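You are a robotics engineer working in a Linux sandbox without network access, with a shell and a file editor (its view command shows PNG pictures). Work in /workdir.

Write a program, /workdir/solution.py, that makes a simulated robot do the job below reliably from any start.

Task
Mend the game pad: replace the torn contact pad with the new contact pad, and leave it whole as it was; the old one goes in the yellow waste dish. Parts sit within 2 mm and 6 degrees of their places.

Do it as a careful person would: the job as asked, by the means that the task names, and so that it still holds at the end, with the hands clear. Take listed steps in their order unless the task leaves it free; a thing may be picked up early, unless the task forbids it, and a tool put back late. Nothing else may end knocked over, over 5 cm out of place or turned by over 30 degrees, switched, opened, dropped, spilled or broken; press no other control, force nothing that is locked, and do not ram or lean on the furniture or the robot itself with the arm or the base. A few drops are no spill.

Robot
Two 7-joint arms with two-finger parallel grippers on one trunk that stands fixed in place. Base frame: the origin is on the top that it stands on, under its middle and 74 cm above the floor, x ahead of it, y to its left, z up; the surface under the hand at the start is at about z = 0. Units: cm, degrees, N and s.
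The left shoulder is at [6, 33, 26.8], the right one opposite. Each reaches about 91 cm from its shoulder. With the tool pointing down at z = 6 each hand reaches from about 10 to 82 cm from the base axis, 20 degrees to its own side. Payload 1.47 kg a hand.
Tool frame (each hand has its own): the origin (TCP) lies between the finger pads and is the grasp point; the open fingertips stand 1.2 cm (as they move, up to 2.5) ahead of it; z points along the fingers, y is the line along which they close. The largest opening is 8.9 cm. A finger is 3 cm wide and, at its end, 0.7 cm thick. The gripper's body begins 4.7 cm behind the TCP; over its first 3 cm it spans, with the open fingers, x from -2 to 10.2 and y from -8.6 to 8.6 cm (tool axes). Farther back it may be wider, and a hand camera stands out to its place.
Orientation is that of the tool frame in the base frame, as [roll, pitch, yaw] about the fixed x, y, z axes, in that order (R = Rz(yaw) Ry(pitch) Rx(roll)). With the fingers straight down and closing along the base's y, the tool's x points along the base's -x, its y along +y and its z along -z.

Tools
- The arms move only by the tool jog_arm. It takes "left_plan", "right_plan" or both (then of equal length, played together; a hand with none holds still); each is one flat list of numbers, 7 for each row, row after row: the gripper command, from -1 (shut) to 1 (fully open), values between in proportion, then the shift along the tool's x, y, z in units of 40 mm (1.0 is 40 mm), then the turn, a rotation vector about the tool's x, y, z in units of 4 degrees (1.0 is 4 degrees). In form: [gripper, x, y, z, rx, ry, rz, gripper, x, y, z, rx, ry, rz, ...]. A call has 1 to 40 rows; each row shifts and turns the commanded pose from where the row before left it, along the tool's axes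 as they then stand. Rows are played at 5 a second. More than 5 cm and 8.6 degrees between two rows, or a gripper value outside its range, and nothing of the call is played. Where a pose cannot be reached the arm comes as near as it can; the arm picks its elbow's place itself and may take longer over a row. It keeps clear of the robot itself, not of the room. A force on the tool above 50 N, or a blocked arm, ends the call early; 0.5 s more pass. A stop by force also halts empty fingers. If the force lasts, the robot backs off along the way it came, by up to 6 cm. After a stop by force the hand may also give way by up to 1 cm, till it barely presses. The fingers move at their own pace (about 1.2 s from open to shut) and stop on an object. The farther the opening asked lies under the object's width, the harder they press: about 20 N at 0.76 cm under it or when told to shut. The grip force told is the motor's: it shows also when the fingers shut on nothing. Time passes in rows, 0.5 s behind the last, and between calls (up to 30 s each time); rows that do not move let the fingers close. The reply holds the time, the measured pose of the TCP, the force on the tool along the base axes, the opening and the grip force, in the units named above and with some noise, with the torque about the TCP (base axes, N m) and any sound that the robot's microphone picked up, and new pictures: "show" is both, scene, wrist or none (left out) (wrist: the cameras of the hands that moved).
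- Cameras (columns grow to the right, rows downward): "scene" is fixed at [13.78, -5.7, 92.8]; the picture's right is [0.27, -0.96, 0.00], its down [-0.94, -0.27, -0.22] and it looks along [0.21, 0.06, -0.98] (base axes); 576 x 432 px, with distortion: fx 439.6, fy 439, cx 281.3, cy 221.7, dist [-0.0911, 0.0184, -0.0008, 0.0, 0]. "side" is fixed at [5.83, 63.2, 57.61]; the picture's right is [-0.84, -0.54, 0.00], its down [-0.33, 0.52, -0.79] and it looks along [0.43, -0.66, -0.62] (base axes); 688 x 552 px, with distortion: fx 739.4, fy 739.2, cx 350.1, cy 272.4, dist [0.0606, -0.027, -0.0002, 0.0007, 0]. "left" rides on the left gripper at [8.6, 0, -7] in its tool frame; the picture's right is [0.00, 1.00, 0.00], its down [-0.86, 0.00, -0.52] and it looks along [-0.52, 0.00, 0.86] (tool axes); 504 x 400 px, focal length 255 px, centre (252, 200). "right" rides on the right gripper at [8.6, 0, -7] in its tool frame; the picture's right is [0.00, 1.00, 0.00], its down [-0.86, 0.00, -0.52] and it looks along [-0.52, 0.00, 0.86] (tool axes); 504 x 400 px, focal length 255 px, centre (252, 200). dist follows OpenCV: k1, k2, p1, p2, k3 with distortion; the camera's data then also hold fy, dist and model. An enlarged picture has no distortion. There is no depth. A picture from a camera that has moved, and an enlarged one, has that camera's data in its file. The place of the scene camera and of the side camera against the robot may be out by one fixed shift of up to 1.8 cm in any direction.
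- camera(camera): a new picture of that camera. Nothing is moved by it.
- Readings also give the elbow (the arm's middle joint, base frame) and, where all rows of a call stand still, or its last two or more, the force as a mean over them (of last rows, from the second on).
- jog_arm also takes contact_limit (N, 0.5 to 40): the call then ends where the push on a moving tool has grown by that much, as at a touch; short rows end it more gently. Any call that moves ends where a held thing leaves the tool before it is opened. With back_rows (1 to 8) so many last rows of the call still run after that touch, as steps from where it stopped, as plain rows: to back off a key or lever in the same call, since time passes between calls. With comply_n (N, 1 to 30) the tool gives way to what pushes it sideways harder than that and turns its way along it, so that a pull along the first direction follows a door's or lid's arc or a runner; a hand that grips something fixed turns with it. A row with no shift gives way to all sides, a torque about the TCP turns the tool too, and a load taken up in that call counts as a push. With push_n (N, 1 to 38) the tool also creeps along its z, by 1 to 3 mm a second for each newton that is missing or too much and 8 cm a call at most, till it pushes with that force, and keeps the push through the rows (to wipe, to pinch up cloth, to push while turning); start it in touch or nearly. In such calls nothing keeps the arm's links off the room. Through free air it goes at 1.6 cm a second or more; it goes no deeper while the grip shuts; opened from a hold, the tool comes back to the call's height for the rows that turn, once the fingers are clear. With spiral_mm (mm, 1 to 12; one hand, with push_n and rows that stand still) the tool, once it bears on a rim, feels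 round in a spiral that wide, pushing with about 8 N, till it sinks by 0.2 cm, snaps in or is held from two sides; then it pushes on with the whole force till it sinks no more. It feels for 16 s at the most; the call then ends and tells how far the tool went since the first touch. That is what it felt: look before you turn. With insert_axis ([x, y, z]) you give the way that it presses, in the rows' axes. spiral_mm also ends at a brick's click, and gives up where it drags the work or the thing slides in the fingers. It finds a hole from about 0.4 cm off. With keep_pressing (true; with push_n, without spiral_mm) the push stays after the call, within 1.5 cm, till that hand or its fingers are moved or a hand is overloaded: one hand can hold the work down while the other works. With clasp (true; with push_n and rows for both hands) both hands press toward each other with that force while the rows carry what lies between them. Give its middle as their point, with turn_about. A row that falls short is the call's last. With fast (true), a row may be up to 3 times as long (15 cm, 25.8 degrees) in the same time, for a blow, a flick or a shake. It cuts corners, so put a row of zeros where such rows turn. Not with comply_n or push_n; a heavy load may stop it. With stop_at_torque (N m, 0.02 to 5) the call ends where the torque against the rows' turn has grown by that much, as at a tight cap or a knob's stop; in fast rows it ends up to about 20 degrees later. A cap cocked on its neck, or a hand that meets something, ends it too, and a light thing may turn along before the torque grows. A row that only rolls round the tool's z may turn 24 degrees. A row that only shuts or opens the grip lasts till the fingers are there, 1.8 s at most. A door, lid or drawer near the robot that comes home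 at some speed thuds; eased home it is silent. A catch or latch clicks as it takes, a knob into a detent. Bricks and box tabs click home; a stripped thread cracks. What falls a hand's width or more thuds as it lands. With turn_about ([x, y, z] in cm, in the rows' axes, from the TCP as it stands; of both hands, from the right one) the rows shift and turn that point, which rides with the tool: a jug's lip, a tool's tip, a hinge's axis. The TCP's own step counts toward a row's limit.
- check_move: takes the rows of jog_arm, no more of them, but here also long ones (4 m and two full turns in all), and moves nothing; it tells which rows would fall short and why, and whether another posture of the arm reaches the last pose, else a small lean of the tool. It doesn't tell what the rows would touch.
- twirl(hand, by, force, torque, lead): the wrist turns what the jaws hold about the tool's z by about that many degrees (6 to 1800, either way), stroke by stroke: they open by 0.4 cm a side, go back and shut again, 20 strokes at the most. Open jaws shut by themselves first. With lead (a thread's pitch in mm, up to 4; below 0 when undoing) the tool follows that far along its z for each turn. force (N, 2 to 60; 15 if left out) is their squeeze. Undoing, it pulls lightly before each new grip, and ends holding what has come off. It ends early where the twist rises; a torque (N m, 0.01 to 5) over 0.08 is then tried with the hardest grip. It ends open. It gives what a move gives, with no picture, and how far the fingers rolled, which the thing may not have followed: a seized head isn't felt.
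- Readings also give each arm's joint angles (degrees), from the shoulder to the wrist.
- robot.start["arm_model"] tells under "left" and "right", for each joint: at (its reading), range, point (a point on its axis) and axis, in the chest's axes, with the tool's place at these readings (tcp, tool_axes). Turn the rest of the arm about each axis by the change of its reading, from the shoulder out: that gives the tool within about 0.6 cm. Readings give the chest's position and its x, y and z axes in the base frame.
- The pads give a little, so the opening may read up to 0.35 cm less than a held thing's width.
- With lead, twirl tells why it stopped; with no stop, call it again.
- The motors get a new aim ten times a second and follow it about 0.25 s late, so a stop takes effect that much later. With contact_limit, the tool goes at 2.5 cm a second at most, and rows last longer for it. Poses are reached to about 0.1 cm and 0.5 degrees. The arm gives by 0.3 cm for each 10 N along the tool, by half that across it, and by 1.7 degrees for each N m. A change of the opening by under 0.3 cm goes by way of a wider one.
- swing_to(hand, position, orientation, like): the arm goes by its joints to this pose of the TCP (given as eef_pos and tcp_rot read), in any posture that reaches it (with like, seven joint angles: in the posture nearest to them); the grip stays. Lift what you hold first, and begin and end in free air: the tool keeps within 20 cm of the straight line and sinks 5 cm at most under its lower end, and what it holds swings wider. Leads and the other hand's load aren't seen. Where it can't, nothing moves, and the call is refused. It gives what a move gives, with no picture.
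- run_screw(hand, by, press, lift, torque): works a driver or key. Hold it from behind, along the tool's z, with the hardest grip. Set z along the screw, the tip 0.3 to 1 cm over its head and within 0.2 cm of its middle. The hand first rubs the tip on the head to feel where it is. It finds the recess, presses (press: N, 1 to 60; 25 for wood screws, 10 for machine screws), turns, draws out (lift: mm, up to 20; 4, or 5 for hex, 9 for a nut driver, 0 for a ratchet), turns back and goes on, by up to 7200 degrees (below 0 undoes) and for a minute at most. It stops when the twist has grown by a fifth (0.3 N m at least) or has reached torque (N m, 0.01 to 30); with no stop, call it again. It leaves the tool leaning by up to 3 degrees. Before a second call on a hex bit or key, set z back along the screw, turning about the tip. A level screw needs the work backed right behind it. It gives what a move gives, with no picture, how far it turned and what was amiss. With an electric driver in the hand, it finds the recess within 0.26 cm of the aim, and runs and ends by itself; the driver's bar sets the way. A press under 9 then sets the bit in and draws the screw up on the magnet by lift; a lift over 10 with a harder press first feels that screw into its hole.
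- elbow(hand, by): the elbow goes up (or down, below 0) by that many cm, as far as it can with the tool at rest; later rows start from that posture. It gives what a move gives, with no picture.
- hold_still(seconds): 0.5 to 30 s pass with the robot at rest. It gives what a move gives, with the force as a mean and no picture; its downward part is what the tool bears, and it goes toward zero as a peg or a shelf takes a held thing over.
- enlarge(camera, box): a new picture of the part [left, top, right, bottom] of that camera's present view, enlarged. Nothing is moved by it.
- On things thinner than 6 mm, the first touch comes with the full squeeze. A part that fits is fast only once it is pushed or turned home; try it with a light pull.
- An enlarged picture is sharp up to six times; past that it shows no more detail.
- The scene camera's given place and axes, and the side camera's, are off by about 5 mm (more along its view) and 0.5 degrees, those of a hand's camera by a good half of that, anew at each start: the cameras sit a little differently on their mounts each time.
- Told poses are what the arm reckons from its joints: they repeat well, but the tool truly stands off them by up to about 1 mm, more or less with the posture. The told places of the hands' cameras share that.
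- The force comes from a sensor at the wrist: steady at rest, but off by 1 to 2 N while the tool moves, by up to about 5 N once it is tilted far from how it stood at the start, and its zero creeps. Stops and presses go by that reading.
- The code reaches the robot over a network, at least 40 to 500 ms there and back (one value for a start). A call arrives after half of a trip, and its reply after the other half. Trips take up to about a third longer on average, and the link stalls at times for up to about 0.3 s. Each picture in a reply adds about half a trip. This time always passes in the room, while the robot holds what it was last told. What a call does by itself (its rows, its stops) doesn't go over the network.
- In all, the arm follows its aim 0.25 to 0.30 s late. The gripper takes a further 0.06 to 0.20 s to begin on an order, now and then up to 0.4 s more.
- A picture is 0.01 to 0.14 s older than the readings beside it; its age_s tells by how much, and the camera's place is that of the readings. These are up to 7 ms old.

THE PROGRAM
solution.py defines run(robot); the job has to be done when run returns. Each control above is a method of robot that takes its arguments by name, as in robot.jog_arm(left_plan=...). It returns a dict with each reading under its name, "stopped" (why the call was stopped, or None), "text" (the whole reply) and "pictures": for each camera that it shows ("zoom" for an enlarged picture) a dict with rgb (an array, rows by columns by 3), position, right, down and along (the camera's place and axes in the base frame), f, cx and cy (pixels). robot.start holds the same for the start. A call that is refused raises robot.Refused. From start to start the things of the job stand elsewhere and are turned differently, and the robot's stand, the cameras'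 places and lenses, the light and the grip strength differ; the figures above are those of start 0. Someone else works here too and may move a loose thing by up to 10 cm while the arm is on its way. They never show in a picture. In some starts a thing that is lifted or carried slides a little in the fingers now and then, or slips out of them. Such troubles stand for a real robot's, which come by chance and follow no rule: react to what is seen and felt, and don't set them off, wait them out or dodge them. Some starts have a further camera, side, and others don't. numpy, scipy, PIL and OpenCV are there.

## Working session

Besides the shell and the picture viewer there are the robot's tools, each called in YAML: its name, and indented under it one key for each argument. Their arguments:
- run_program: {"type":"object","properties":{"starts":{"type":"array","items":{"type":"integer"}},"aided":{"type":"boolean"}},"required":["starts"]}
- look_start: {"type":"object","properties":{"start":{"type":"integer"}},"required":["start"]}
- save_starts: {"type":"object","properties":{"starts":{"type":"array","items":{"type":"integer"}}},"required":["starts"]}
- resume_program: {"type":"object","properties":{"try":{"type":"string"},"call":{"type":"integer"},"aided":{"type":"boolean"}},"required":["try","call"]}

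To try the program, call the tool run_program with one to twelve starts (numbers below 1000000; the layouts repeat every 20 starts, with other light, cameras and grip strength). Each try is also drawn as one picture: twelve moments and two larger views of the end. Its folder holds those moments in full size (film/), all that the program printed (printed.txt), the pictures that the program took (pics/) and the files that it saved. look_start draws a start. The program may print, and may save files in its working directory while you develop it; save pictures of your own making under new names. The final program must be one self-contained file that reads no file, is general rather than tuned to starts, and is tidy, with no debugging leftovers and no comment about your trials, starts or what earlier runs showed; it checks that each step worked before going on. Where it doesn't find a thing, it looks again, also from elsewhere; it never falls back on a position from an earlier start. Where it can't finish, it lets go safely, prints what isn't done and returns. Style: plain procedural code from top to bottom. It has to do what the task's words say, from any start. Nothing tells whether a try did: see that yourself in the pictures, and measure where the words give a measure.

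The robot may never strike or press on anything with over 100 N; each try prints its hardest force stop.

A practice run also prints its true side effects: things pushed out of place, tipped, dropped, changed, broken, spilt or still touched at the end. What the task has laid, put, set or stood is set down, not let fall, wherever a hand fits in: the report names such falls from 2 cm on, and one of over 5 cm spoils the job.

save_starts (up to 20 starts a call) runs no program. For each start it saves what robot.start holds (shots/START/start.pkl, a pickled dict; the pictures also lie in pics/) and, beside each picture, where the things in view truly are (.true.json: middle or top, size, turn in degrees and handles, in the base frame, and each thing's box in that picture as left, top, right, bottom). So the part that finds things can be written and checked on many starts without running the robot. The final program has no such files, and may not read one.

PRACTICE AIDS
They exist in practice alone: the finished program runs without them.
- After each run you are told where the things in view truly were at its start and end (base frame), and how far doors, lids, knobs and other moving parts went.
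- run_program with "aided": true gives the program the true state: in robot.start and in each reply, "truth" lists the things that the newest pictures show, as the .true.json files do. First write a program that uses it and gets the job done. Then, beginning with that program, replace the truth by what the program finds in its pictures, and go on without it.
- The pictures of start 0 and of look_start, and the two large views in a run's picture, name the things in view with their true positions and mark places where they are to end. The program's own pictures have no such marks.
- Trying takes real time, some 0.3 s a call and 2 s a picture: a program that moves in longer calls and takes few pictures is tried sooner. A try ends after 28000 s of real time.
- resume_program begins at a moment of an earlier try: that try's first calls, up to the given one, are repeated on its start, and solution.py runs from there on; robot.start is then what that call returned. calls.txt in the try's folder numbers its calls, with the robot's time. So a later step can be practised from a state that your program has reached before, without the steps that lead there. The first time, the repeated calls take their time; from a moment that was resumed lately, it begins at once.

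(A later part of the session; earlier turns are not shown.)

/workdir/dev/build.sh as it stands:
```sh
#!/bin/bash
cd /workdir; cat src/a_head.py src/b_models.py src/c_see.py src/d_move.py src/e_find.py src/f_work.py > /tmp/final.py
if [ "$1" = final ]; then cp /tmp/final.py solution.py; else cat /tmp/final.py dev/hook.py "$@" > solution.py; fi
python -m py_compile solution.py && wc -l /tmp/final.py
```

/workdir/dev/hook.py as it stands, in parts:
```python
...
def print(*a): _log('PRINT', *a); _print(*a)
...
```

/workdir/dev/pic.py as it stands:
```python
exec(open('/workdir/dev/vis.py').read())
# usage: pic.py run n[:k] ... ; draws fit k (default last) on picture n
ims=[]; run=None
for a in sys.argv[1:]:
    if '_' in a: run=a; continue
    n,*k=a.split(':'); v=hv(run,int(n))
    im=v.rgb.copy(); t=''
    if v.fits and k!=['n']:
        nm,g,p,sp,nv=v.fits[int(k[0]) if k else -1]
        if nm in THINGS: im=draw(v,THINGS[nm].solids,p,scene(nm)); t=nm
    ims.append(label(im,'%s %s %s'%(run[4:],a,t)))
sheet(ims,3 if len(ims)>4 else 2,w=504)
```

```bash
cd /workdir && python dev/story.py 043_start123 2>/dev/null | cut -c1-900 | head -12; grep -n "new pad" runs/043_start123/log.txt | grep -E "found|bring|pick" | cut -c1-100 | head -20; awk '/bring new pad seat/,/bring board seat/' runs/043_start123/log.txt | grep -E "found|PRINT|grip c|fit.*new pad" | tail -4 | cut -c1-130
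```

```text
043_start123 OK
   new pad seat: P(c0 w2.8 l0 r0 h0) !it slipped out of the fingers [v066 -4.2 0.9 z0.9 T0] P(c21 w2.8 l-30 r0 h-30) !it is not between the fingers [v070 -4.2 0.9 z0.9 T0] P(c21 w2.8 l0 r0 h0) !do not hold it [v074 -4.2 0.9 z0.9 T0] P(c21 w2.8 l-30 r0 h-30) !met something [v077 -4.2 0.9 z1.0 T0] P(c8 w2.8 l30 r-0 h30) !it slipped out of the fingers [v082 -12.0 1.4 z0.6 T4] P(c0 w2.8 l4 r-0 h0) [v088 -4.6 16.0 z0.4 T0] P(c0 w2.8 l0 r0 h0) ins
   right motor seat: P(c0 w1.6 l0 r0 h0) ins pop P(c0 w1.6 l0 r0 h0) ins pop P(c0 w1.6 l0 r0 h0) ins [v118 11.8 -10.0 z-0.0 T0] P(c0 w1.6 l0 r-0 h0) ins
209:bring new pad seat t=248 j3=9
211:  pick new pad True t=250 j3=20
233:  pick new pad True t=273 j3=15
251:  pick new pad True t=303 j3=16
269:  pick new pad True t=335 j3=28
297:  pick new pad True t=360 j3=20
336:  pick new pad True t=394 j3=30
363:  pick new pad True t=432 j3=16
    grip c0 w2.8 l0 r0 h0
    fit v089 new pad share 0.81 (32.42 26.97 0.40 y0.3 t0.0) [-0.01 0.00 0.00 | 0.0 0.0 0.4]  
    fit v090 new pad share 0.87 (32.37 26.96 0.39 y0.2 t0.1) [0.00 0.00 0.00 | 0.0 -0.0 0.2]  
  fit v092 new pad share 1.00 (36.93 15.41 2.20 y-0.2 t0.0) [-0.04 -0.00 0.00 | 0.0 0.0 -0.2]  
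```

```bash
cd /workdir && awk '/bring right motor seat/,/bring left motor seat/' runs/043_start123/log.txt | grep -vE "like|kept_in|-> True$|grip c" | cut -c1-135 | head -60
```

```text
bring right motor seat t=502 j3=11
  fit v103 right motor share 0.99 (49.04 1.03 -0.00 y-0.2 t0.0) [-0.01 0.03 0.00 | 0.0 0.0 0.1]  
  pick right motor True t=506 j3=19
    move t=510 touch 4 ok off -0.05 0.07 -0.11 F [-0.4, -0.1, 1.3] o 2.95  
    fit v104 right motor share 0.98 (49.04 1.01 -0.00 y0.2 t0.0) [0.01 -0.02 0.00 | 0.0 0.0 0.4]  
    fit v105 right motor share 1.00 (49.03 1.05 0.01 y-0.0 t0.0) [-0.00 0.01 -0.00 | -0.0 0.0 0.2]  
    -> True o=1.60 g=17 F=[-0.4, -0.2, 1.3] tool (49.04 1.01 2.89 y-0.2 t0.0)
  carry (33.05 5.71 2.20 y0.1 t0.0) t=512 j3=17
  insert t=516 j3=27
    move t=519 touch 3 STOP off 0.01 -0.02 0.51 F [-0.2, 0.1, 2.7] o 1.6  
    move t=521 touch 8 STOP off 0.01 -0.02 0.68 F [-0.7, 0.2, 2.8] o 1.6  
    move t=524 touch 3 STOP off -0.04 -0.03 0.54 F [-0.5, 0.1, 2.4] o 1.6  
    move t=525 touch 8 STOP off -0.05 -0.04 0.73 F [-0.7, 0.1, 2.8] o 1.6  
    move t=528 touch 3 STOP off 0.10 -0.02 0.53 F [-0.3, 0.1, 2.6] o 1.6  
    move t=530 touch 8 STOP off 0.11 -0.01 0.70 F [-0.4, 0.1, 2.1] o 1.6  
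    move t=533 touch 3 STOP off -0.03 -0.04 0.86 F [-0.2, -0.2, 1.7] o 1.6  
    move t=537 touch 3 STOP off 0.06 0.09 0.51 F [-0.5, 0.3, 1.4] o 1.6 HEARD: SNAP 
    move t=539 touch None ok off 0.00 -0.02 0.09 F [-0.3, -0.2, 1.2] o 2.44 HEARD: POP 
    -> False
  fit v107 right motor share 0.93 (33.15 5.64 2.20 y-0.0 t0.0) [0.10 -0.07 0.00 | 0.0 0.0 -0.1]  
  pick right motor True t=541 j3=27
    move t=544 touch 4 ok off 0.03 -0.04 -0.02 F [-0.7, -0.3, 1.3] o 2.44  
    fit v108 right motor share 0.85 (33.22 5.68 2.20 y-0.2 t0.0) [0.07 0.04 0.00 | 0.0 0.0 -0.2]  
    fit v109 right motor share 0.85 (33.20 5.66 2.22 y0.1 t0.0) [-0.00 0.00 0.00 | 0.0 -0.0 -0.1]  
    -> True o=1.60 g=14 F=[-0.6, 0.2, 1.2] tool (33.18 5.61 5.18 y0.2 t0.0)
  carry (33.05 5.71 2.20 y0.1 t0.0) t=546 j3=27
  insert t=548 j3=27
    move t=551 touch 3 STOP off -0.03 -0.00 0.71 F [-0.1, -0.3, 2.0] o 1.6  
    move t=554 touch 8 STOP off 0.05 -0.00 0.62 F [0.1, -0.3, 2.8] o 1.6  
    move t=557 touch 3 STOP off -0.01 -0.03 0.43 F [-0.2, -0.4, 2.4] o 1.6  
    move t=558 touch 8 STOP off -0.00 -0.03 0.61 F [0.2, -0.5, 1.9] o 1.6 HEARD: SNAP 
    move t=559 touch None ok off 0.01 0.00 0.09 F [-0.6, 0.4, 4.5] o 1.6 HEARD: POP 
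    -> False
  fit v111 right motor share 0.91 (33.11 5.67 2.20 y0.1 t0.0) [0.07 -0.05 0.00 | 0.0 0.0 0.0]  
  pick right motor True t=562 j3=27
    move t=566 touch 4 ok off -0.03 -0.04 0.01 F [0.0, -0.3, 1.2] o 2.44  
    fit v112 right motor share 0.86 (33.20 5.67 2.20 y0.3 t0.0) [0.09 0.00 0.00 | 0.0 0.0 0.2]  
    fit v113 right motor share 0.80 (33.20 5.67 2.22 y0.1 t0.1) [-0.00 0.00 0.00 | 0.0 -0.0 -0.0]  
    -> True o=1.60 g=14 F=[-0.1, -0.2, 1.3] tool (33.08 5.64 5.21 y0.1 t0.1)
  carry (33.05 5.71 2.20 y0.1 t0.0) t=567 j3=27
  insert t=570 j3=27
    move t=572 touch 3 STOP off 0.00 -0.02 0.70 F [0.6, -0.8, 0.8] o 1.6  
    move t=575 touch 8 STOP off 0.07 0.02 0.60 F [1.6, -0.6, 3.0] o 1.6  
    move t=577 touch 3 STOP off -0.10 -0.00 0.73 F [0.0, -0.2, 0.9] o 1.6  
    move t=580 touch 8 STOP off 0.03 -0.00 0.60 F [-0.1, -0.4, 2.5] o 1.6  
    move t=582 touch 3 STOP off 0.02 -0.05 0.69 F [-0.2, -0.2, 1.4] o 1.6  
    move t=585 touch 8 STOP off 0.18 0.04 0.60 F [1.4, -0.4, 2.5] o 1.6  
    move t=587 touch 3 STOP off -0.12 0.06 0.72 F [0.4, 0.0, 1.6] o 1.6  
    move t=589 touch 8 STOP off -0.12 0.03 0.88 F [-0.4, 0.1, 1.1] o 1.6  
    move t=593 touch 3 STOP off 0.08 0.03 0.40 F [0.7, 0.4, 2.1] o 1.6  
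    move t=594 touch 8 STOP off 0.07 0.01 0.58 F [0.4, 0.4, 2.3] o 1.6  
    move t=598 touch 3 STOP off 0.00 -0.01 0.41 F [0.2, -0.2, 2.0] o 1.6  
    move t=599 touch 8 STOP off 0.00 -0.02 0.59 F [0.0, -0.2, 2.3] o 1.6  
    move t=602 touch 3 STOP off -0.03 0.03 0.69 F [0.1, -0.3, 1.6] o 1.6  
    move t=604 touch 8 STOP off -0.01 0.01 0.88 F [-0.1, 0.0, 2.2] o 1.6  
    move t=607 touch 3 STOP off 0.00 -0.00 0.69 F [-0.4, -0.1, 1.3] o 1.6  
    move t=609 touch 8 STOP off 0.04 -0.02 0.87 F [-0.3, -0.1, 2.0] o 1.6  
    move t=612 touch 3 STOP off -0.07 0.03 0.68 F [0.0, -0.2, 1.6] o 1.6  
    move t=614 touch 8 STOP off -0.02 -0.00 0.77 F [-0.2, 0.1, 1.7] o 1.6  
    move t=617 touch 3 STOP off 0.01 0.02 0.67 F [-0.3, -0.2, 1.8] o 1.6  
```

```bash
cd /workdir && awk '/bring right motor seat/,/bring left motor seat/' runs/043_start123/log.txt | grep -vE "like|kept_in|-> True$|grip c" | cut -c1-135 | tail -13; grep "closed share" runs/043_start123/log.txt | tail -1;  awk '/bring right motor aside/,/lay_aside/' runs/043_start123/log.txt | cut -c1-125; python dev/pic.py 043_start123 39 40 108 112
```

```text
    fit v118 right motor share 0.32 (49.19 0.95 0.34 y-0.1 t24.9) [-0.19 -0.01 -0.06 | -6.9 2.7 -1.5]  LOW
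    fit v118 right motor share 0.73 (48.83 0.95 -0.00 y0.5 t0.0) [-0.06 0.05 0.00 | -0.0 -0.0 1.9]  
  found v118 (48.83 0.95 -0.00 y0.5 t0.0) 0
  pick right motor True t=647 j3=1
    move t=663 touch 4 ok off 0.01 -0.03 0.08 F [0.3, -0.2, 1.1] o 2.95  
    fit v119 right motor share 0.98 (48.88 0.98 -0.00 y0.6 t0.0) [0.05 0.03 0.00 | 0.0 -0.0 0.1]  
    fit v120 right motor share 0.98 (48.92 1.01 -0.00 y0.7 t0.3) [0.00 0.01 0.00 | -0.0 0.0 0.1]  
    -> True o=1.60 g=16 F=[-0.3, -0.3, 0.9] tool (48.84 0.99 3.03 y0.6 t0.4)
  carry (33.05 5.71 2.20 y0.1 t0.0) t=664 j3=26
  insert t=669 j3=38
    move t=673 touch 3 STOP off 0.05 -0.00 0.44 F [0.6, -0.2, 0.0] o 1.6 HEARD: SNAP 
  fit v122 right motor share 0.89 (33.05 5.69 2.20 y0.3 t0.0) [0.01 -0.03 0.00 | 0.0 0.0 0.3]  
bring left motor seat t=678 j3=38
fit v004 closed share 0.88 (37.03 10.98 -0.00 y0.0 t0.0) [-0.00 0.00 0.00 | 0.0 0.0 0.0] [0.26 -0.18 0.04 | 0.0 0.1 -0.1] 
bring right motor aside t=156 j3=9
  fit v037 right motor share 0.91 (33.04 5.70 2.20 y0.6 t0.0) [0.11 0.02 0.00 | 0.0 0.0 0.6]  
  pick right motor False t=159 j3=23
    grip c0 w1.6 l0 r0 h0
    move t=162 touch 4 ok off 0.04 0.02 -0.04 F [-0.2, -0.3, 0.3] o 2.44  
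    fit v038 right motor share 0.89 (33.05 5.71 2.20 y0.1 t0.0) [0.01 0.02 0.00 | 0.0 0.0 -0.5]  
    move t=164 touch None ok off 0.01 0.00 -0.01 F [-0.1, -0.5, 0.3] o 1.6 HEARD: POP 
    fit v039 right motor share 0.87 (33.03 5.74 2.21 y0.8 t0.0) [0.00 0.01 0.00 | -0.0 0.0 0.3]  
    -> False o=1.60 g=14 F=[-0.1, -0.5, 0.3] tool (33.07 5.71 5.17 y0.5 t0.1)
  lay_aside t=164 j3=23
```

View /workdir/pics/m.png

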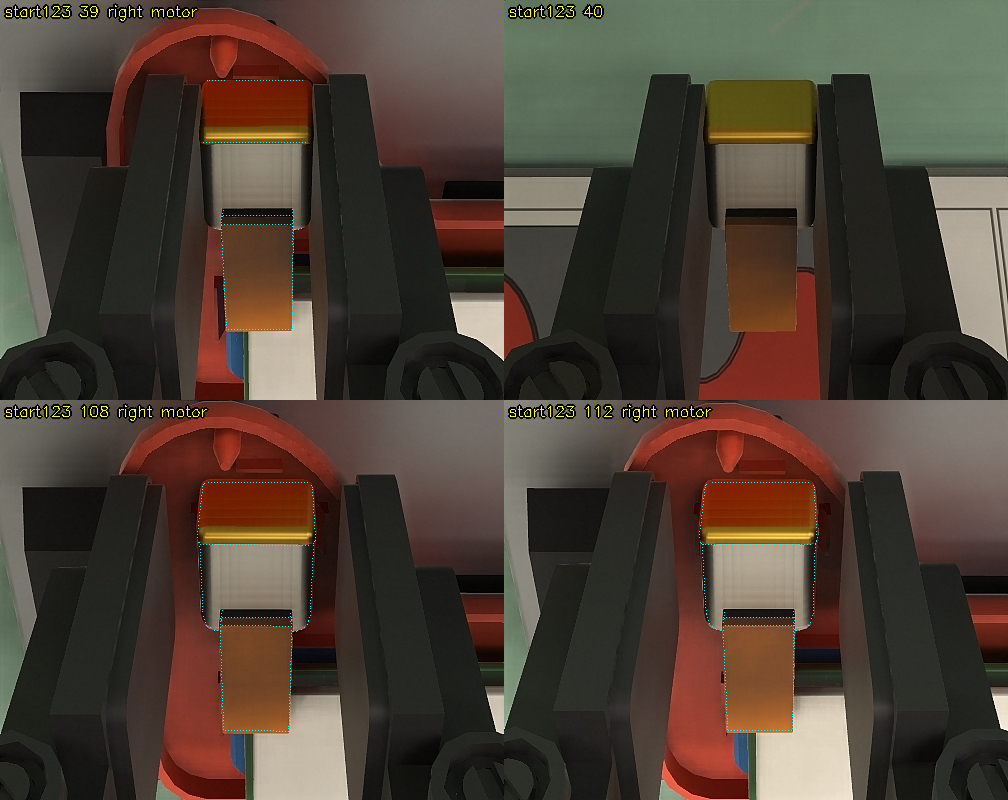

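```bash
cd /workdir && dev/build.sh final && awk 'length > 120' solution.py | wc -l && grep -nE "open\(|pickle|truth|import os|_log" solution.py; tail -22 solution.py
```

```text
1395 /tmp/final.py
0
        else:
            return
    raise Trouble('the parts do not stay in their seats')


def run(robot):
    to_do = ['open the game pad', 'put the torn pad in the dish', 'fit the new pad and close the game pad']
    reset_state(robot)
    try:
        get_ready()
        for name in COVERING:
            bring(name, 'aside')
        to_do.pop(0)
        bring('torn pad', 'dish')
        to_do.pop(0)
        put_together()
        print('The new contact pad is in, the game pad is closed and the torn pad lies in the dish.')
    except (Trouble, Mishap, robot.Refused) as trouble:
        print(f'Stopped: {trouble}. Not done:', '; '.join(to_do))
    with contextlib.suppress(Mishap, robot.Refused):
        let_go()
        move(raised(state.aim, 8), 3.0)
```

run_program:
  starts: [210,211,212,213,214,215,216,217,218,219,220,221]

```text
start 210: the program ran to its end; ended at 575 s after 466 calls; force stops 0; side effects: none; picture: runs/044_start210/film.png
truly, at the start (base frame, cm): new contact pad middle [36.0, 6.0, 0.3], turned 80.0 degrees; game pad front shell middle [25.2, 6.0, 2.9], turned -90.0 degrees; shoulder key middle [29.1, 9.8, 3.1], turned -90.0 degrees; shoulder key middle [29.1, 2.2, 3.1], turned -90.0 degrees; game pad rear shell middle [25.2, 6.0, 3.7], turned -90.0 degrees; yellow waste dish top [29.2, -15.0, 0.4], turned -56.0 degrees; waste dish middle [29.2, -15.0, 1.2], turned -56.0 degrees; game pad leaflet middle [53.6, 6.0, 13.3], turned -90.0 degrees; parts mat middle [27.2, 29.5, 0.6], turned -90.0 degrees
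truly, at the end (base frame, cm): new contact pad middle [26.9, 10.4, 2.5], turned 90.0 degrees; game pad front shell middle [25.2, 6.0, 2.9], turned -90.0 degrees; shoulder key middle [29.1, 9.8, 3.1], turned -90.0 degrees; shoulder key middle [29.1, 2.2, 3.1], turned -88.0 degrees; game pad rear shell middle [25.2, 6.0, 3.7], turned -90.0 degrees; torn contact pad middle [30.5, -12.1, 0.7], turned -147.0 degrees; yellow waste dish top [29.2, -15.0, 0.4], turned -56.0 degrees; waste dish middle [29.2, -15.0, 1.2], turned -56.0 degrees; game pad leaflet middle [53.6, 6.0, 13.3], turned -90.0 degrees; parts mat middle [27.2, 29.5, 0.6], turned -90.0 degrees
torn pad: it slipped out of the fingers; trying again
The new contact pad is in, the game pad is closed and the torn pad lies in the dish.

start 211: the program ran to its end; ended at 503 s after 438 calls; force stops 0; side effects: none; picture: runs/044_start211/film.png
truly, at the start (base frame, cm): new contact pad middle [35.2, 1.8, 0.3], turned 164.0 degrees; game pad front shell middle [25.2, 6.0, 2.9], turned -90.0 degrees; shoulder key middle [29.1, 9.8, 3.1], turned -90.0 degrees; shoulder key middle [29.1, 2.2, 3.1], turned -90.0 degrees; game pad rear shell middle [25.2, 6.0, 3.7], turned -90.0 degrees; yellow waste dish top [22.9, -14.8, 0.4], turned 121.0 degrees; game pad leaflet middle [53.6, 6.0, 13.3], turned -90.0 degrees; parts mat middle [27.2, 29.5, 0.6], turned -90.0 degrees; waste dish middle [22.9, -14.8, 1.2], turned 121.0 degrees
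truly, at the end (base frame, cm): new contact pad middle [27.0, 10.4, 2.5], turned -179.0 degrees; game pad front shell middle [25.2, 6.0, 2.9], turned -90.0 degrees; shoulder key middle [29.1, 9.8, 3.1], turned -90.0 degrees; shoulder key middle [29.1, 2.2, 3.1], turned -90.0 degrees; game pad rear shell middle [25.2, 6.0, 3.7], turned -90.0 degrees; torn contact pad middle [22.8, -15.1, 0.7], turned -149.0 degrees; yellow waste dish top [22.9, -14.8, 0.4], turned 121.0 degrees; waste dish middle [22.9, -14.8, 1.2], turned 121.0 degrees; game pad leaflet middle [53.6, 6.0, 13.3], turned -90.0 degrees; parts mat middle [27.2, 29.5, 0.6], turned -90.0 degrees
The new contact pad is in, the game pad is closed and the torn pad lies in the dish.

start 212: the program ran to its end; ended at 510 s after 435 calls; force stops 0; side effects: none; picture: runs/044_start212/film.png
truly, at the start (base frame, cm): new contact pad middle [11.1, 0.6, 0.3], turned -13.0 degrees; game pad front shell middle [25.2, 6.0, 2.9], turned -90.0 degrees; shoulder key middle [29.1, 9.8, 3.1], turned -90.0 degrees; shoulder key middle [29.1, 2.2, 3.1], turned -90.0 degrees; game pad rear shell middle [25.2, 6.0, 3.7], turned -90.0 degrees; yellow waste dish top [25.9, -12.1, 0.4], turned 70.0 degrees; game pad leaflet middle [53.6, 6.0, 13.3], turned -90.0 degrees; waste dish middle [25.9, -12.1, 1.2], turned 70.0 degrees; parts mat middle [27.2, 29.5, 0.6], turned -90.0 degrees
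truly, at the end (base frame, cm): new contact pad middle [27.0, 10.4, 2.5], turned 0.0 degrees; game pad front shell middle [25.2, 6.0, 2.9], turned -90.0 degrees; shoulder key middle [29.1, 9.8, 3.1], turned -90.0 degrees; shoulder key middle [29.1, 2.2, 3.1], turned -90.0 degrees; game pad rear shell middle [25.2, 6.0, 3.7], turned -90.0 degrees; torn contact pad middle [26.0, -12.3, 0.7], turned -109.0 degrees; yellow waste dish top [25.9, -12.1, 0.4], turned 70.0 degrees; waste dish middle [25.9, -12.1, 1.2], turned 70.0 degrees; game pad leaflet middle [53.6, 6.0, 13.3], turned -90.0 degrees; parts mat middle [27.2, 29.5, 0.6], turned -90.0 degrees
The new contact pad is in, the game pad is closed and the torn pad lies in the dish.

start 213: the program ran to its end; ended at 459 s after 429 calls; force stops 0; side effects: none; picture: runs/044_start213/film.png
truly, at the start (base frame, cm): new contact pad middle [29.7, -6.9, 0.3], turned -118.0 degrees; game pad front shell middle [30.1, 11.0, 2.9], turned -90.0 degrees; shoulder key middle [34.1, 14.8, 3.1], turned -90.0 degrees; shoulder key middle [34.1, 7.2, 3.1], turned -90.0 degrees; game pad rear shell middle [30.1, 11.0, 3.7], turned -90.0 degrees; yellow waste dish top [26.7, -18.0, 0.4], turned -90.0 degrees; game pad leaflet middle [58.6, 11.0, 13.3], turned -90.0 degrees; parts mat middle [32.2, 34.5, 0.6], turned -90.0 degrees; waste dish middle [26.7, -18.0, 1.2], turned -90.0 degrees
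truly, at the end (base frame, cm): new contact pad middle [32.0, 15.4, 2.5], turned -90.0 degrees; game pad front shell middle [30.1, 11.0, 2.9], turned -90.0 degrees; shoulder key middle [34.1, 14.8, 3.1], turned -90.0 degrees; shoulder key middle [34.1, 7.2, 3.1], turned -90.0 degrees; game pad rear shell middle [30.1, 11.0, 3.7], turned -90.0 degrees; torn contact pad middle [26.8, -18.2, 0.7], turned -90.0 degrees; yellow waste dish top [26.7, -18.0, 0.4], turned -90.0 degrees; game pad leaflet middle [58.6, 11.0, 13.3], turned -90.0 degrees; parts mat middle [32.2, 34.5, 0.6], turned -90.0 degrees; waste dish middle [26.7, -18.0, 1.2], turned -90.0 degrees
The new contact pad is in, the game pad is closed and the torn pad lies in the dish.

start 214: the program ran to its end; ended at 552 s after 428 calls; force stops 1, the hardest at 50 N; side effects: none; picture: runs/044_start214/film.png
truly, at the start (base frame, cm): new contact pad middle [44.1, -7.6, 0.3], turned -135.0 degrees; game pad front shell middle [35.1, 11.0, 2.9], turned -90.0 degrees; shoulder key middle [39.1, 14.8, 3.1], turned -90.0 degrees; shoulder key middle [39.1, 7.2, 3.1], turned -90.0 degrees; game pad rear shell middle [35.1, 11.0, 3.7], turned -90.0 degrees; yellow waste dish top [31.7, -18.0, 0.4], turned -90.0 degrees; game pad leaflet middle [63.6, 11.0, 13.3], turned -90.0 degrees; waste dish middle [31.7, -18.0, 1.2], turned -90.0 degrees; parts mat middle [37.2, 34.5, 0.6], turned -90.0 degrees
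truly, at the end (base frame, cm): new contact pad middle [37.0, 15.5, 2.5], turned -91.0 degrees; game pad front shell middle [35.1, 11.0, 2.9], turned -90.0 degrees; shoulder key middle [39.1, 14.8, 3.1], turned -90.0 degrees; shoulder key middle [39.1, 7.2, 3.1], turned -90.0 degrees; game pad rear shell middle [35.1, 11.0, 3.7], turned -90.0 degrees; torn contact pad middle [31.8, -18.1, 0.7], turned -90.0 degrees; yellow waste dish top [31.7, -18.0, 0.4], turned -90.0 degrees; game pad leaflet middle [63.6, 11.0, 13.3], turned -90.0 degrees; parts mat middle [37.2, 34.5, 0.6], turned -90.0 degrees; waste dish middle [31.7, -18.0, 1.2], turned -90.0 degrees
The new contact pad is in, the game pad is closed and the torn pad lies in the dish.

start 215: the program ran to its end; ended at 493 s after 427 calls; force stops 0; side effects: none; picture: runs/044_start215/film.png
truly, at the start (base frame, cm): new contact pad middle [32.9, -7.8, 0.3], turned -70.0 degrees; game pad front shell middle [25.2, 6.0, 2.9], turned -90.0 degrees; shoulder key middle [29.1, 9.8, 3.1], turned -90.0 degrees; shoulder key middle [29.1, 2.2, 3.1], turned -90.0 degrees; game pad rear shell middle [25.2, 6.0, 3.7], turned -90.0 degrees; yellow waste dish top [21.6, -12.3, 0.4], turned 52.0 degrees; game pad leaflet middle [53.6, 6.0, 13.3], turned -90.0 degrees; waste dish middle [21.6, -12.3, 1.2], turned 52.0 degrees; parts mat middle [27.2, 29.5, 0.6], turned -90.0 degrees
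truly, at the end (base frame, cm): new contact pad middle [27.0, 10.4, 2.5], turned 0.0 degrees; game pad front shell middle [25.2, 6.0, 2.9], turned -90.0 degrees; shoulder key middle [29.1, 9.8, 3.1], turned -90.0 degrees; shoulder key middle [29.1, 2.2, 3.1], turned -90.0 degrees; game pad rear shell middle [25.2, 6.0, 3.7], turned -90.0 degrees; torn contact pad middle [21.6, -12.4, 0.7], turned -128.0 degrees; yellow waste dish top [21.6, -12.3, 0.4], turned 52.0 degrees; waste dish middle [21.6, -12.3, 1.2], turned 52.0 degrees; game pad leaflet middle [53.6, 6.0, 13.3], turned -90.0 degrees; parts mat middle [27.2, 29.5, 0.6], turned -90.0 degrees
The new contact pad is in, the game pad is closed and the torn pad lies in the dish.

start 216: the program ran to its end; ended at 508 s after 427 calls; force stops 0; side effects: none; picture: runs/044_start216/film.png
truly, at the start (base frame, cm): new contact pad middle [22.6, 3.9, 0.3], turned -156.0 degrees; game pad front shell middle [35.2, 6.0, 2.9], turned -90.0 degrees; shoulder key middle [39.1, 9.8, 3.1], turned -90.0 degrees; shoulder key middle [39.1, 2.2, 3.1], turned -90.0 degrees; game pad rear shell middle [35.2, 6.0, 3.7], turned -90.0 degrees; yellow waste dish top [43.2, -18.0, 0.4], turned 45.0 degrees; waste dish middle [43.2, -18.0, 1.2], turned 45.0 degrees; game pad leaflet middle [63.6, 6.0, 13.3], turned -90.0 degrees; parts mat middle [37.2, 29.5, 0.6], turned -90.0 degrees
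truly, at the end (base frame, cm): new contact pad middle [37.0, 10.4, 2.5], turned -90.0 degrees; game pad front shell middle [35.2, 6.0, 2.9], turned -90.0 degrees; shoulder key middle [39.1, 9.8, 3.1], turned -90.0 degrees; shoulder key middle [39.1, 2.2, 3.1], turned -90.0 degrees; game pad rear shell middle [35.2, 6.0, 3.7], turned -90.0 degrees; torn contact pad middle [43.3, -18.1, 0.7], turned -134.0 degrees; yellow waste dish top [43.2, -18.0, 0.4], turned 45.0 degrees; game pad leaflet middle [63.6, 6.0, 13.3], turned -90.0 degrees; parts mat middle [37.2, 29.5, 0.6], turned -90.0 degrees; waste dish middle [43.2, -18.0, 1.2], turned 45.0 degrees
The new contact pad is in, the game pad is closed and the torn pad lies in the dish.

start 217: the program ran to its end; ended at 456 s after 424 calls; force stops 0; side effects: none; picture: runs/044_start217/film.png
truly, at the start (base frame, cm): new contact pad middle [48.7, 6.1, 0.3], turned 118.0 degrees; game pad front shell middle [35.1, 11.0, 2.9], turned -90.0 degrees; shoulder key middle [39.1, 14.8, 3.1], turned -90.0 degrees; shoulder key middle [39.1, 7.2, 3.1], turned -90.0 degrees; game pad rear shell middle [35.1, 11.0, 3.7], turned -90.0 degrees; yellow waste dish top [33.7, -7.6, 0.4], turned -171.0 degrees; waste dish middle [33.7, -7.6, 1.2], turned -171.0 degrees; parts mat middle [37.2, 34.5, 0.6], turned -90.0 degrees; game pad leaflet middle [63.6, 11.0, 13.3], turned -90.0 degrees
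truly, at the end (base frame, cm): new contact pad middle [36.9, 15.4, 2.5], turned -180.0 degrees; game pad front shell middle [35.1, 11.0, 2.9], turned -90.0 degrees; shoulder key middle [39.1, 14.8, 3.1], turned -90.0 degrees; shoulder key middle [39.1, 7.2, 3.1], turned -90.0 degrees; game pad rear shell middle [35.1, 11.0, 3.7], turned -90.0 degrees; torn contact pad middle [33.7, -7.7, 0.7], turned -81.0 degrees; yellow waste dish top [33.7, -7.6, 0.4], turned -171.0 degrees; waste dish middle [33.7, -7.6, 1.2], turned -171.0 degrees; game pad leaflet middle [63.6, 11.0, 13.3], turned -90.0 degrees; parts mat middle [37.2, 34.5, 0.6], turned -90.0 degrees
The new contact pad is in, the game pad is closed and the torn pad lies in the dish.

start 218: the program ran to its end; ended at 554 s after 454 calls; force stops 0; side effects: none; picture: runs/044_start218/film.png
truly, at the start (base frame, cm): new contact pad middle [38.9, -8.7, 0.3], turned 106.0 degrees; game pad front shell middle [25.2, 6.0, 2.9], turned -90.0 degrees; shoulder key middle [29.1, 9.8, 3.1], turned -90.0 degrees; shoulder key middle [29.1, 2.2, 3.1], turned -90.0 degrees; game pad rear shell middle [25.2, 6.0, 3.7], turned -90.0 degrees; yellow waste dish top [22.6, -14.5, 0.4], turned -168.0 degrees; game pad leaflet middle [53.6, 6.0, 13.3], turned -90.0 degrees; waste dish middle [22.6, -14.5, 1.2], turned -168.0 degrees; parts mat middle [27.2, 29.5, 0.6], turned -90.0 degrees
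truly, at the end (base frame, cm): new contact pad middle [27.0, 10.4, 2.5], turned -180.0 degrees; arrow key rubber middle [27.0, 1.6, 2.5], turned -90.0 degrees; game pad board middle [27.1, 6.0, 3.1], turned -90.0 degrees; game pad front shell middle [25.2, 6.0, 2.9], turned -90.0 degrees; inner frame middle [27.0, 6.0, 3.4], turned -90.0 degrees; rumble motor middle [23.8, 11.3, 3.0], turned -89.0 degrees; rumble motor middle [23.8, 0.7, 3.0], turned -90.0 degrees; shoulder key middle [29.1, 9.8, 3.1], turned -90.0 degrees; shoulder key middle [29.1, 2.2, 3.1], turned -90.0 degrees; pouch cell middle [27.0, 6.0, 4.0], turned -90.0 degrees; game pad rear shell middle [25.2, 6.0, 3.7], turned -90.0 degrees; torn contact pad middle [22.4, -14.6, 0.7], turned -168.0 degrees; yellow waste dish top [22.6, -14.5, 0.4], turned -168.0 degrees; waste dish middle [22.6, -14.5, 1.2], turned -168.0 degrees; game pad leaflet middle [53.6, 6.0, 13.3], turned -90.0 degrees; parts mat middle [27.2, 29.5, 0.6], turned -90.0 degrees
board: it slipped out of the fingers; trying again
The new contact pad is in, the game pad is closed and the torn pad lies in the dish.

start 219: the program ran to its end; ended at 564 s after 446 calls; force stops 0; side effects: none; picture: runs/044_start219/film.png
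truly, at the start (base frame, cm): new contact pad middle [47.7, 13.1, 0.3], turned 93.0 degrees; game pad front shell middle [35.1, 11.0, 2.9], turned -90.0 degrees; shoulder key middle [39.1, 14.8, 3.1], turned -90.0 degrees; shoulder key middle [39.1, 7.2, 3.1], turned -90.0 degrees; game pad rear shell middle [35.1, 11.0, 3.7], turned -90.0 degrees; yellow waste dish top [33.7, -9.8, 0.4], turned 8.0 degrees; game pad leaflet middle [63.6, 11.0, 13.3], turned -90.0 degrees; waste dish middle [33.7, -9.8, 1.2], turned 8.0 degrees; parts mat middle [37.2, 34.5, 0.6], turned -90.0 degrees
truly, at the end (base frame, cm): new contact pad middle [36.9, 15.4, 2.5], turned 90.0 degrees; game pad front shell middle [35.1, 11.0, 2.9], turned -90.0 degrees; shoulder key middle [39.1, 14.8, 3.1], turned -90.0 degrees; shoulder key middle [39.1, 7.2, 3.1], turned -90.0 degrees; game pad rear shell middle [35.1, 11.0, 3.7], turned -90.0 degrees; torn contact pad middle [33.7, -9.8, 0.7], turned -82.0 degrees; yellow waste dish top [33.7, -9.8, 0.4], turned 8.0 degrees; waste dish middle [33.7, -9.8, 1.2], turned 8.0 degrees; game pad leaflet middle [63.6, 11.0, 13.3], turned -90.0 degrees; parts mat middle [37.2, 34.5, 0.6], turned -90.0 degrees
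The new contact pad is in, the game pad is closed and the torn pad lies in the dish.

start 220: the program ran to its end; ended at 609 s after 423 calls; force stops 0; side effects: none; picture: runs/044_start220/film.png
truly, at the start (base frame, cm): new contact pad middle [50.4, -9.7, 0.3], turned -86.0 degrees; game pad front shell middle [35.2, 6.0, 2.9], turned -90.0 degrees; shoulder key middle [39.1, 9.8, 3.1], turned -90.0 degrees; shoulder key middle [39.1, 2.2, 3.1], turned -90.0 degrees; game pad rear shell middle [35.2, 6.0, 3.7], turned -90.0 degrees; yellow waste dish top [30.5, -11.3, 0.4], turned 22.0 degrees; game pad leaflet middle [63.6, 6.0, 13.3], turned -90.0 degrees; parts mat middle [37.2, 29.5, 0.6], turned -90.0 degrees; waste dish middle [30.5, -11.3, 1.2], turned 22.0 degrees
truly, at the end (base frame, cm): new contact pad middle [37.0, 10.4, 2.5], turned 0.0 degrees; game pad front shell middle [35.2, 6.0, 2.9], turned -90.0 degrees; shoulder key middle [39.1, 9.8, 3.1], turned -90.0 degrees; shoulder key middle [39.1, 2.2, 3.1], turned -90.0 degrees; game pad rear shell middle [35.2, 6.0, 3.7], turned -90.0 degrees; torn contact pad middle [30.5, -11.4, 0.7], turned -158.0 degrees; yellow waste dish top [30.5, -11.3, 0.4], turned 22.0 degrees; waste dish middle [30.5, -11.3, 1.2], turned 22.0 degrees; game pad leaflet middle [63.6, 6.0, 13.3], turned -90.0 degrees; parts mat middle [37.2, 29.5, 0.6], turned -90.0 degrees
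The new contact pad is in, the game pad is closed and the torn pad lies in the dish.

start 221: the program ran to its end; ended at 813 s after 521 calls; force stops 0; side effects: none; picture: runs/044_start221/film.png
truly, at the start (base frame, cm): new contact pad middle [38.7, -6.0, 0.3], turned 156.0 degrees; game pad front shell middle [25.2, 6.0, 2.9], turned -90.0 degrees; shoulder key middle [29.1, 9.8, 3.1], turned -90.0 degrees; shoulder key middle [29.1, 2.2, 3.1], turned -90.0 degrees; game pad rear shell middle [25.2, 6.0, 3.7], turned -90.0 degrees; yellow waste dish top [22.9, -12.7, 0.4], turned -26.0 degrees; game pad leaflet middle [53.6, 6.0, 13.3], turned -90.0 degrees; waste dish middle [22.9, -12.7, 1.2], turned -26.0 degrees; parts mat middle [27.2, 29.5, 0.6], turned -90.0 degrees
truly, at the end (base frame, cm): new contact pad middle [27.0, 10.4, 2.5], turned -180.0 degrees; arrow key rubber middle [27.0, 1.6, 2.5], turned -90.0 degrees; game pad board middle [27.0, 5.9, 3.1], turned -90.0 degrees; game pad front shell middle [25.2, 6.0, 2.9], turned -90.0 degrees; inner frame middle [27.0, 6.0, 3.4], turned -90.0 degrees; rumble motor middle [23.8, 11.3, 3.0], turned -90.0 degrees; rumble motor middle [23.8, 0.7, 3.0], turned -91.0 degrees; shoulder key middle [29.1, 9.8, 3.1], turned -90.0 degrees; shoulder key middle [29.1, 2.2, 3.1], turned -90.0 degrees; pouch cell middle [27.0, 6.0, 4.0], turned -90.0 degrees; game pad rear shell middle [25.2, 6.0, 3.7], turned -90.0 degrees; torn contact pad middle [22.8, -12.9, 0.7], turned -116.0 degrees; yellow waste dish top [22.9, -12.7, 0.4], turned -26.0 degrees; waste dish middle [22.9, -12.7, 1.2], turned -26.0 degrees; game pad leaflet middle [53.6, 6.0, 13.3], turned -90.0 degrees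; parts mat middle [27.2, 29.5, 0.6], turned -90.0 degrees
board: it slipped out of the fingers; trying again
cell: it is not between the fingers; trying again
The new contact pad is in, the game pad is closed and the torn pad lies in the dish.
```

```bash
cd /workdir && cp solution.py /tmp/solution_v044.py && cat runs/044_start214/printed.txt; grep -iv -E "^[0-9]+ [0-9.]+ s \w+$" runs/044_start214/calls.txt | head; dev/build.sh
```

```text
The new contact pad is in, the game pad is closed and the torn pad lies in the dish.
1395 /tmp/final.py
```

run_program:
  starts: [214]
  aided: true

```text
start 214: the program ran to its end; ended at 545 s after 419 calls; force stops 0; side effects: none; picture: runs/045_start214/film.png
truly, at the start (base frame, cm): new contact pad middle [44.1, -7.6, 0.3], turned -135.0 degrees; game pad front shell middle [35.1, 11.0, 2.9], turned -90.0 degrees; shoulder key middle [39.1, 14.8, 3.1], turned -90.0 degrees; shoulder key middle [39.1, 7.2, 3.1], turned -90.0 degrees; game pad rear shell middle [35.1, 11.0, 3.7], turned -90.0 degrees; yellow waste dish top [31.7, -18.0, 0.4], turned -90.0 degrees; game pad leaflet middle [63.6, 11.0, 13.3], turned -90.0 degrees; waste dish middle [31.7, -18.0, 1.2], turned -90.0 degrees; parts mat middle [37.2, 34.5, 0.6], turned -90.0 degrees
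truly, at the end (base frame, cm): new contact pad middle [37.0, 15.4, 2.5], turned -90.0 degrees; game pad front shell middle [35.1, 11.0, 2.9], turned -90.0 degrees; shoulder key middle [39.1, 14.8, 3.1], turned -90.0 degrees; shoulder key middle [39.1, 7.2, 3.1], turned -90.0 degrees; game pad rear shell middle [35.1, 11.0, 3.7], turned -90.0 degrees; torn contact pad middle [31.8, -18.2, 0.7], turned -90.0 degrees; yellow waste dish top [31.7, -18.0, 0.4], turned -90.0 degrees; game pad leaflet middle [63.6, 11.0, 13.3], turned -90.0 degrees; parts mat middle [37.2, 34.5, 0.6], turned -90.0 degrees; waste dish middle [31.7, -18.0, 1.2], turned -90.0 degrees
The new contact pad is in, the game pad is closed and the torn pad lies in the dish.
```

```bash
cd /workdir && python dev/sum.py 045; grep -n "STOP" runs/045_start214/log.txt | grep -v "touch [38] STOP" | cut -c1-220; grep -l "above 50\|50 N" runs/0[234]*/log.txt
```

```text
045_start214 OK | low v029 right key share 0.48  | END t=544 cpu=30
```

```bash
cd /workdir && python - <<'E'
import glob,json,re
def load(r):
    C=[l.split() for l in open('runs/%s/calls.txt'%r) if re.match(r'\d+ ',l)]
    out=[];prev=0;seg=''
    for c in C:
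        n,t,k=int(c[0]),float(c[1]),c[3]
        if k in('enlarge','camera'):
            f=glob.glob('runs/%s/pics/%03d_*.json'%(r,n)); p=json.load(open(f[0]))['position'] if f else None
            out.append((n,seg,p)); seg=''
        else: seg+={'jog_arm':'j','check_move':'c','elbow':'E','swing_to':'S'}[k]
    return out,C
a,C=load('044_start214'); b,_=load('045_start214')
print(len(a),len(b)); print(open('runs/044_start214/calls.txt').read()[:200])
for x,y in zip(a,b):
    if x[1].replace('c','')!=y[1].replace('c',''): print(x,y)
E
grep -n "^bring" runs/045_start214/log.txt | cut -d: -f2 | cut -c7- | tr '\n' ';'
```

```text
105 105
1 1.6 s swing_to
2 4.1 s swing_to
3 4.4 s check_move
4 6.5 s jog_arm
5 6.8 s camera
6 8.7 s check_move
7 11.3 s jog_arm
8 11.6 s enlarge
9 12.1 s check_move
10 15.5 s jog_arm
11 15.8 s enlarge
12 16.3
(35, 'cjE', None) (34, 'cj', None)
(398, 'jjjjjjcj', None) (396, 'jjjjjcj', [32.43, 7.32, 15.13])
(426, 'jjjjjjjjjjjjcj', None) (417, 'jjjjjcj', None)
rear shell aside t=65 j3=3;cell aside t=94 j3=-7;left key aside t=119 j3=9;right key aside t=144 j3=15;left motor aside t=165 j3=21;right motor aside t=188 j3=13;frame aside t=212 j3=22;board aside t=238 j3=23;torn pad dish t=260 j3=-6;new pad seat t=306 j3=2;board seat t=334 j3=-2;frame seat t=363 j3=3;right motor seat t=388 j3=4;left motor seat t=414 j3=18;right key seat t=439 j3=12;left key seat t=464 j3=17;cell seat t=488 j3=15;rear shell seat t=515 j3=13;
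```

```bash
cd /workdir && awk '$1>=386{printf "%s %s %.1f; ", $1,substr($4,1,3),$2-p} {p=$2}' runs/044_start214/calls.txt; cat > solution.py <<'E'
def run(robot):
    s = robot.start
    print(s['stopped'], s['left_eef_pos'], s['left_ft_force'], s['left_opening'], [l for l in s['text'].split('\n') if 'heard' in l])
E
```

```text
386 jog 2.3; 387 enl 0.3; 388 jog 2.9; 389 enl 0.3; 390 jog 1.3; 391 jog 3.1; 392 jog 2.0; 393 jog 1.0; 394 jog 1.6; 395 jog 1.2; 396 che 0.4; 397 jog 1.0; 398 enl 0.3; 399 che 0.6; 400 jog 2.7; 401 enl 0.2; 402 che 0.6; 403 che 0.3; 404 jog 1.7; 405 jog 1.4; 406 jog 2.0; 407 enl 0.4; 408 jog 2.6; 409 enl 0.3; 410 jog 3.7; 411 enl 0.3; 412 jog 1.3; 413 jog 2.4; 414 jog 1.0; 415 jog 1.0; 416 jog 1.7; 417 jog 1.1; 418 jog 1.0; 419 jog 2.6; 420 jog 1.8; 421 jog 1.0; 422 jog 1.9; 423 jog 1.4; 424 che 0.3; 425 jog 1.0; 426 enl 0.3; 427 jog 1.3; 428 jog 1.4; 
```

resume_program:
  try: "044_start214"
  call: 389
  aided: true

```text
start 214: the program ran to its end; ended at 501 s after 0 calls; force stops 1, the hardest at 50 N; side effects: gp cell is still touched; picture: runs/046_start214/film.png
truly, at the start (base frame, cm): new contact pad middle [44.1, -7.6, 0.3], turned -135.0 degrees; game pad front shell middle [35.1, 11.0, 2.9], turned -90.0 degrees; shoulder key middle [39.1, 14.8, 3.1], turned -90.0 degrees; shoulder key middle [39.1, 7.2, 3.1], turned -90.0 degrees; game pad rear shell middle [35.1, 11.0, 3.7], turned -90.0 degrees; yellow waste dish top [31.7, -18.0, 0.4], turned -90.0 degrees; game pad leaflet middle [63.6, 11.0, 13.3], turned -90.0 degrees; waste dish middle [31.7, -18.0, 1.2], turned -90.0 degrees; parts mat middle [37.2, 34.5, 0.6], turned -90.0 degrees
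truly, at the end (base frame, cm): new contact pad middle [37.0, 15.5, 2.5], turned -91.0 degrees; game pad board middle [37.1, 11.1, 3.1], turned -90.0 degrees; game pad front shell middle [35.1, 11.0, 2.9], turned -90.0 degrees; inner frame middle [37.0, 11.0, 3.4], turned -90.0 degrees; rumble motor middle [33.8, 16.3, 3.0], turned -90.0 degrees; shoulder key middle [39.1, 14.8, 3.1], turned -90.0 degrees; shoulder key middle [39.1, 7.2, 3.1], turned -90.0 degrees; pouch cell middle [37.1, 10.9, 5.6], turned -90.0 degrees; game pad rear shell middle [46.8, 34.4, 1.5], turned -90.0 degrees; torn contact pad middle [31.8, -18.1, 0.7], turned -90.0 degrees; yellow waste dish top [31.7, -18.0, 0.4], turned -90.0 degrees; parts mat middle [37.2, 34.5, 0.6], turned -90.0 degrees; game pad leaflet middle [63.6, 11.0, 13.3], turned -90.0 degrees; waste dish middle [31.7, -18.0, 1.2], turned -90.0 degrees
None [37.04, 10.94, 7.9] [0.6, 0.4, -0.2] 3.19 []
```

```bash
cd /workdir && python - <<'E'
import re
def load(r):
    C=[l.split() for l in open('runs/%s/calls.txt'%r) if re.match(r'\d+ ',l)]
    o=[];p=0
    for c in C:
        if c[3]=='jog_arm': o.append((int(c[0]),round(float(c[1])-p,1),float(c[1])))
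        p=float(c[1])
    return o
a=load('044_start214');b=load('045_start214')
print([(x[0],x[1],y[1]) for x,y in zip(a,b) if abs(x[1]-y[1])>0.45 and x[0]<390])
E
```

```text
[(60, 2.6, 3.4), (70, 2.0, 2.8), (139, 2.4, 3.2), (148, 2.6, 3.4), (150, 1.9, 2.6), (152, 1.7, 1.2), (178, 1.9, 2.6), (184, 2.4, 1.6), (210, 1.8, 2.8), (223, 1.2, 1.7), (245, 1.8, 1.2), (281, 2.4, 1.9), (288, 1.9, 1.3)]
```

resume_program:
  try: "044_start214"
  call: 184
  aided: true

```text
start 214: the program ran to its end; ended at 244 s after 0 calls; force stops 1, the hardest at 50 N; side effects: gp board is still touched; picture: runs/047_start214/film.png
truly, at the start (base frame, cm): new contact pad middle [44.1, -7.6, 0.3], turned -135.0 degrees; game pad front shell middle [35.1, 11.0, 2.9], turned -90.0 degrees; shoulder key middle [39.1, 14.8, 3.1], turned -90.0 degrees; shoulder key middle [39.1, 7.2, 3.1], turned -90.0 degrees; game pad rear shell middle [35.1, 11.0, 3.7], turned -90.0 degrees; yellow waste dish top [31.7, -18.0, 0.4], turned -90.0 degrees; game pad leaflet middle [63.6, 11.0, 13.3], turned -90.0 degrees; waste dish middle [31.7, -18.0, 1.2], turned -90.0 degrees; parts mat middle [37.2, 34.5, 0.6], turned -90.0 degrees
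truly, at the end (base frame, cm): new contact pad middle [44.1, -7.6, 0.3], turned -135.0 degrees; game pad board middle [37.0, 11.0, 3.1], turned -89.0 degrees; game pad front shell middle [35.1, 11.0, 2.9], turned -90.0 degrees; inner frame middle [23.6, 10.8, 0.3], turned -90.0 degrees; rumble motor middle [49.9, 20.8, 0.8], turned -90.0 degrees; rumble motor middle [49.8, 0.8, 0.8], turned -90.0 degrees; shoulder key middle [44.4, 17.4, 0.9], turned -90.0 degrees; shoulder key middle [44.5, 4.3, 0.9], turned -90.0 degrees; pouch cell middle [48.0, 10.9, 0.4], turned -90.0 degrees; game pad rear shell middle [46.8, 34.4, 1.5], turned -90.0 degrees; torn contact pad middle [37.0, 15.4, 2.5], turned -90.0 degrees; yellow waste dish top [31.7, -18.0, 0.4], turned -90.0 degrees; parts mat middle [37.2, 34.5, 0.6], turned -90.0 degrees; game pad leaflet middle [63.6, 11.0, 13.3], turned -90.0 degrees; waste dish middle [31.7, -18.0, 1.2], turned -90.0 degrees
None [36.95, 11.19, 5.08] [0.4, 0.4, 0.2] 3.61 []
```

```bash
cd /workdir && awk '$1<=215{printf "%s%s%.1f ", $1,substr($4,1,1),$2-p} {p=$2}' runs/044_start214/calls.txt | sed -E 's/[0-9]+c[0-9.]+ //g'
```

```text
1s1.6 2s2.5 4j2.1 7j2.6 8e0.3 10j3.4 11e0.3 13j5.8 14e0.3 16j3.4 17e0.4 19j3.6 20e0.4 22j4.7 23e1.2 24e0.3 26j3.4 27e0.3 29j4.4 30e2.0 33j4.6 34e1.5 35e0.3 37j4.2 38e0.3 40j3.2 41e0.3 43j1.5 44j1.2 45j2.0 46e0.3 47j2.2 48e0.3 50j3.2 51e0.4 52j1.8 53j2.3 54j1.4 55j1.9 57j1.0 58e0.4 60j2.6 61e0.3 63j1.4 64j1.3 65j2.0 66e0.3 67j2.1 68e0.3 70j2.0 71e0.4 72j1.8 73j2.3 74j1.7 75j1.8 77j1.0 78e0.3 80j3.3 81e0.3 83j1.5 84j1.2 85j2.0 86e0.3 87j2.6 88e0.3 90j1.8 91e0.3 92j1.9 93j2.4 94j1.4 95j1.8 97j1.0 98e0.3 100j1.7 101e0.3 103j1.2 104j2.0 105e0.3 106j2.2 107e0.3 109j2.0 110e0.3 111j1.9 112j2.4 113j1.2 114j1.9 116j1.0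 117e0.3 119j2.3 120e0.3 122j1.2 123j1.2 124j2.0 125e0.3 126j1.9 127e0.3 129j2.6 130e0.4 131j1.8 132j2.5 133j1.2 134j1.8 136j1.0 137e0.3 139j2.4 140e0.3 142j1.3 143j2.0 144e0.3 145j1.8 146e0.4 148j2.6 149e0.3 150j1.9 151j2.4 152j1.7 153j1.8 155j1.0 156e0.3 158j3.4 159e0.3 161j1.5 162j1.2 163j2.0 164e0.3 165j2.2 166e0.3 168j2.4 169e0.3 170j1.9 171j2.4 172j1.4 173j1.8 175j1.0 176e0.3 178j1.9 179e0.3 181j1.2 182j2.0 183e0.3 184j2.4 185e0.3 187j3.1 188e0.3 189j1.6 190j2.7 191j1.2 192j2.0 194j1.1 195e0.3 196j2.1 198j4.3 199e0.3 201j1.8 202e0.3 204j3.4 205e0.4 207j3.2 208e0.3 210j1.8 211j1.3 212j2.0 213e0.2 214j2.4 215e0.3 
```

resume_program:
  try: "044_start214"
  call: 47
  aided: true

```text
start 214: the program ran to its end; ended at 81 s after 0 calls; force stops 0; side effects: gp rear is still touched; picture: runs/048_start214/film.png
truly, at the start (base frame, cm): new contact pad middle [44.1, -7.6, 0.3], turned -135.0 degrees; game pad front shell middle [35.1, 11.0, 2.9], turned -90.0 degrees; shoulder key middle [39.1, 14.8, 3.1], turned -90.0 degrees; shoulder key middle [39.1, 7.2, 3.1], turned -90.0 degrees; game pad rear shell middle [35.1, 11.0, 3.7], turned -90.0 degrees; yellow waste dish top [31.7, -18.0, 0.4], turned -90.0 degrees; game pad leaflet middle [63.6, 11.0, 13.3], turned -90.0 degrees; waste dish middle [31.7, -18.0, 1.2], turned -90.0 degrees; parts mat middle [37.2, 34.5, 0.6], turned -90.0 degrees
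truly, at the end (base frame, cm): new contact pad middle [44.1, -7.6, 0.3], turned -135.0 degrees; game pad front shell middle [35.1, 11.0, 2.9], turned -90.0 degrees; shoulder key middle [39.1, 14.8, 3.1], turned -90.0 degrees; shoulder key middle [39.1, 7.2, 3.1], turned -90.0 degrees; game pad rear shell middle [35.1, 11.0, 3.7], turned -90.0 degrees; yellow waste dish top [31.7, -18.0, 0.4], turned -90.0 degrees; parts mat middle [37.2, 34.5, 0.6], turned -90.0 degrees; game pad leaflet middle [63.6, 11.0, 13.3], turned -90.0 degrees; waste dish middle [31.7, -18.0, 1.2], turned -90.0 degrees
None [36.99, 11.15, 5.54] [2.1, 2.4, 0.6] 5.01 []
```

```bash
cd /workdir && cat solution.py | head -5 && ls -la /tmp/solution_v044.py && grep -n elbow runs/044_start214/calls.txt | head
```

```text
def run(robot):
    s = robot.start
    print(s['stopped'], s['left_eef_pos'], s['left_ft_force'], s['left_opening'], [l for l in s['text'].split('\n') if 'heard' in l])
-rw-r--r-- 1 agent agent 66920 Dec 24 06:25 /tmp/solution_v044.py
23:23 40.4 s elbow
30:30 54.0 s elbow
34:34 61.6 s elbow
```

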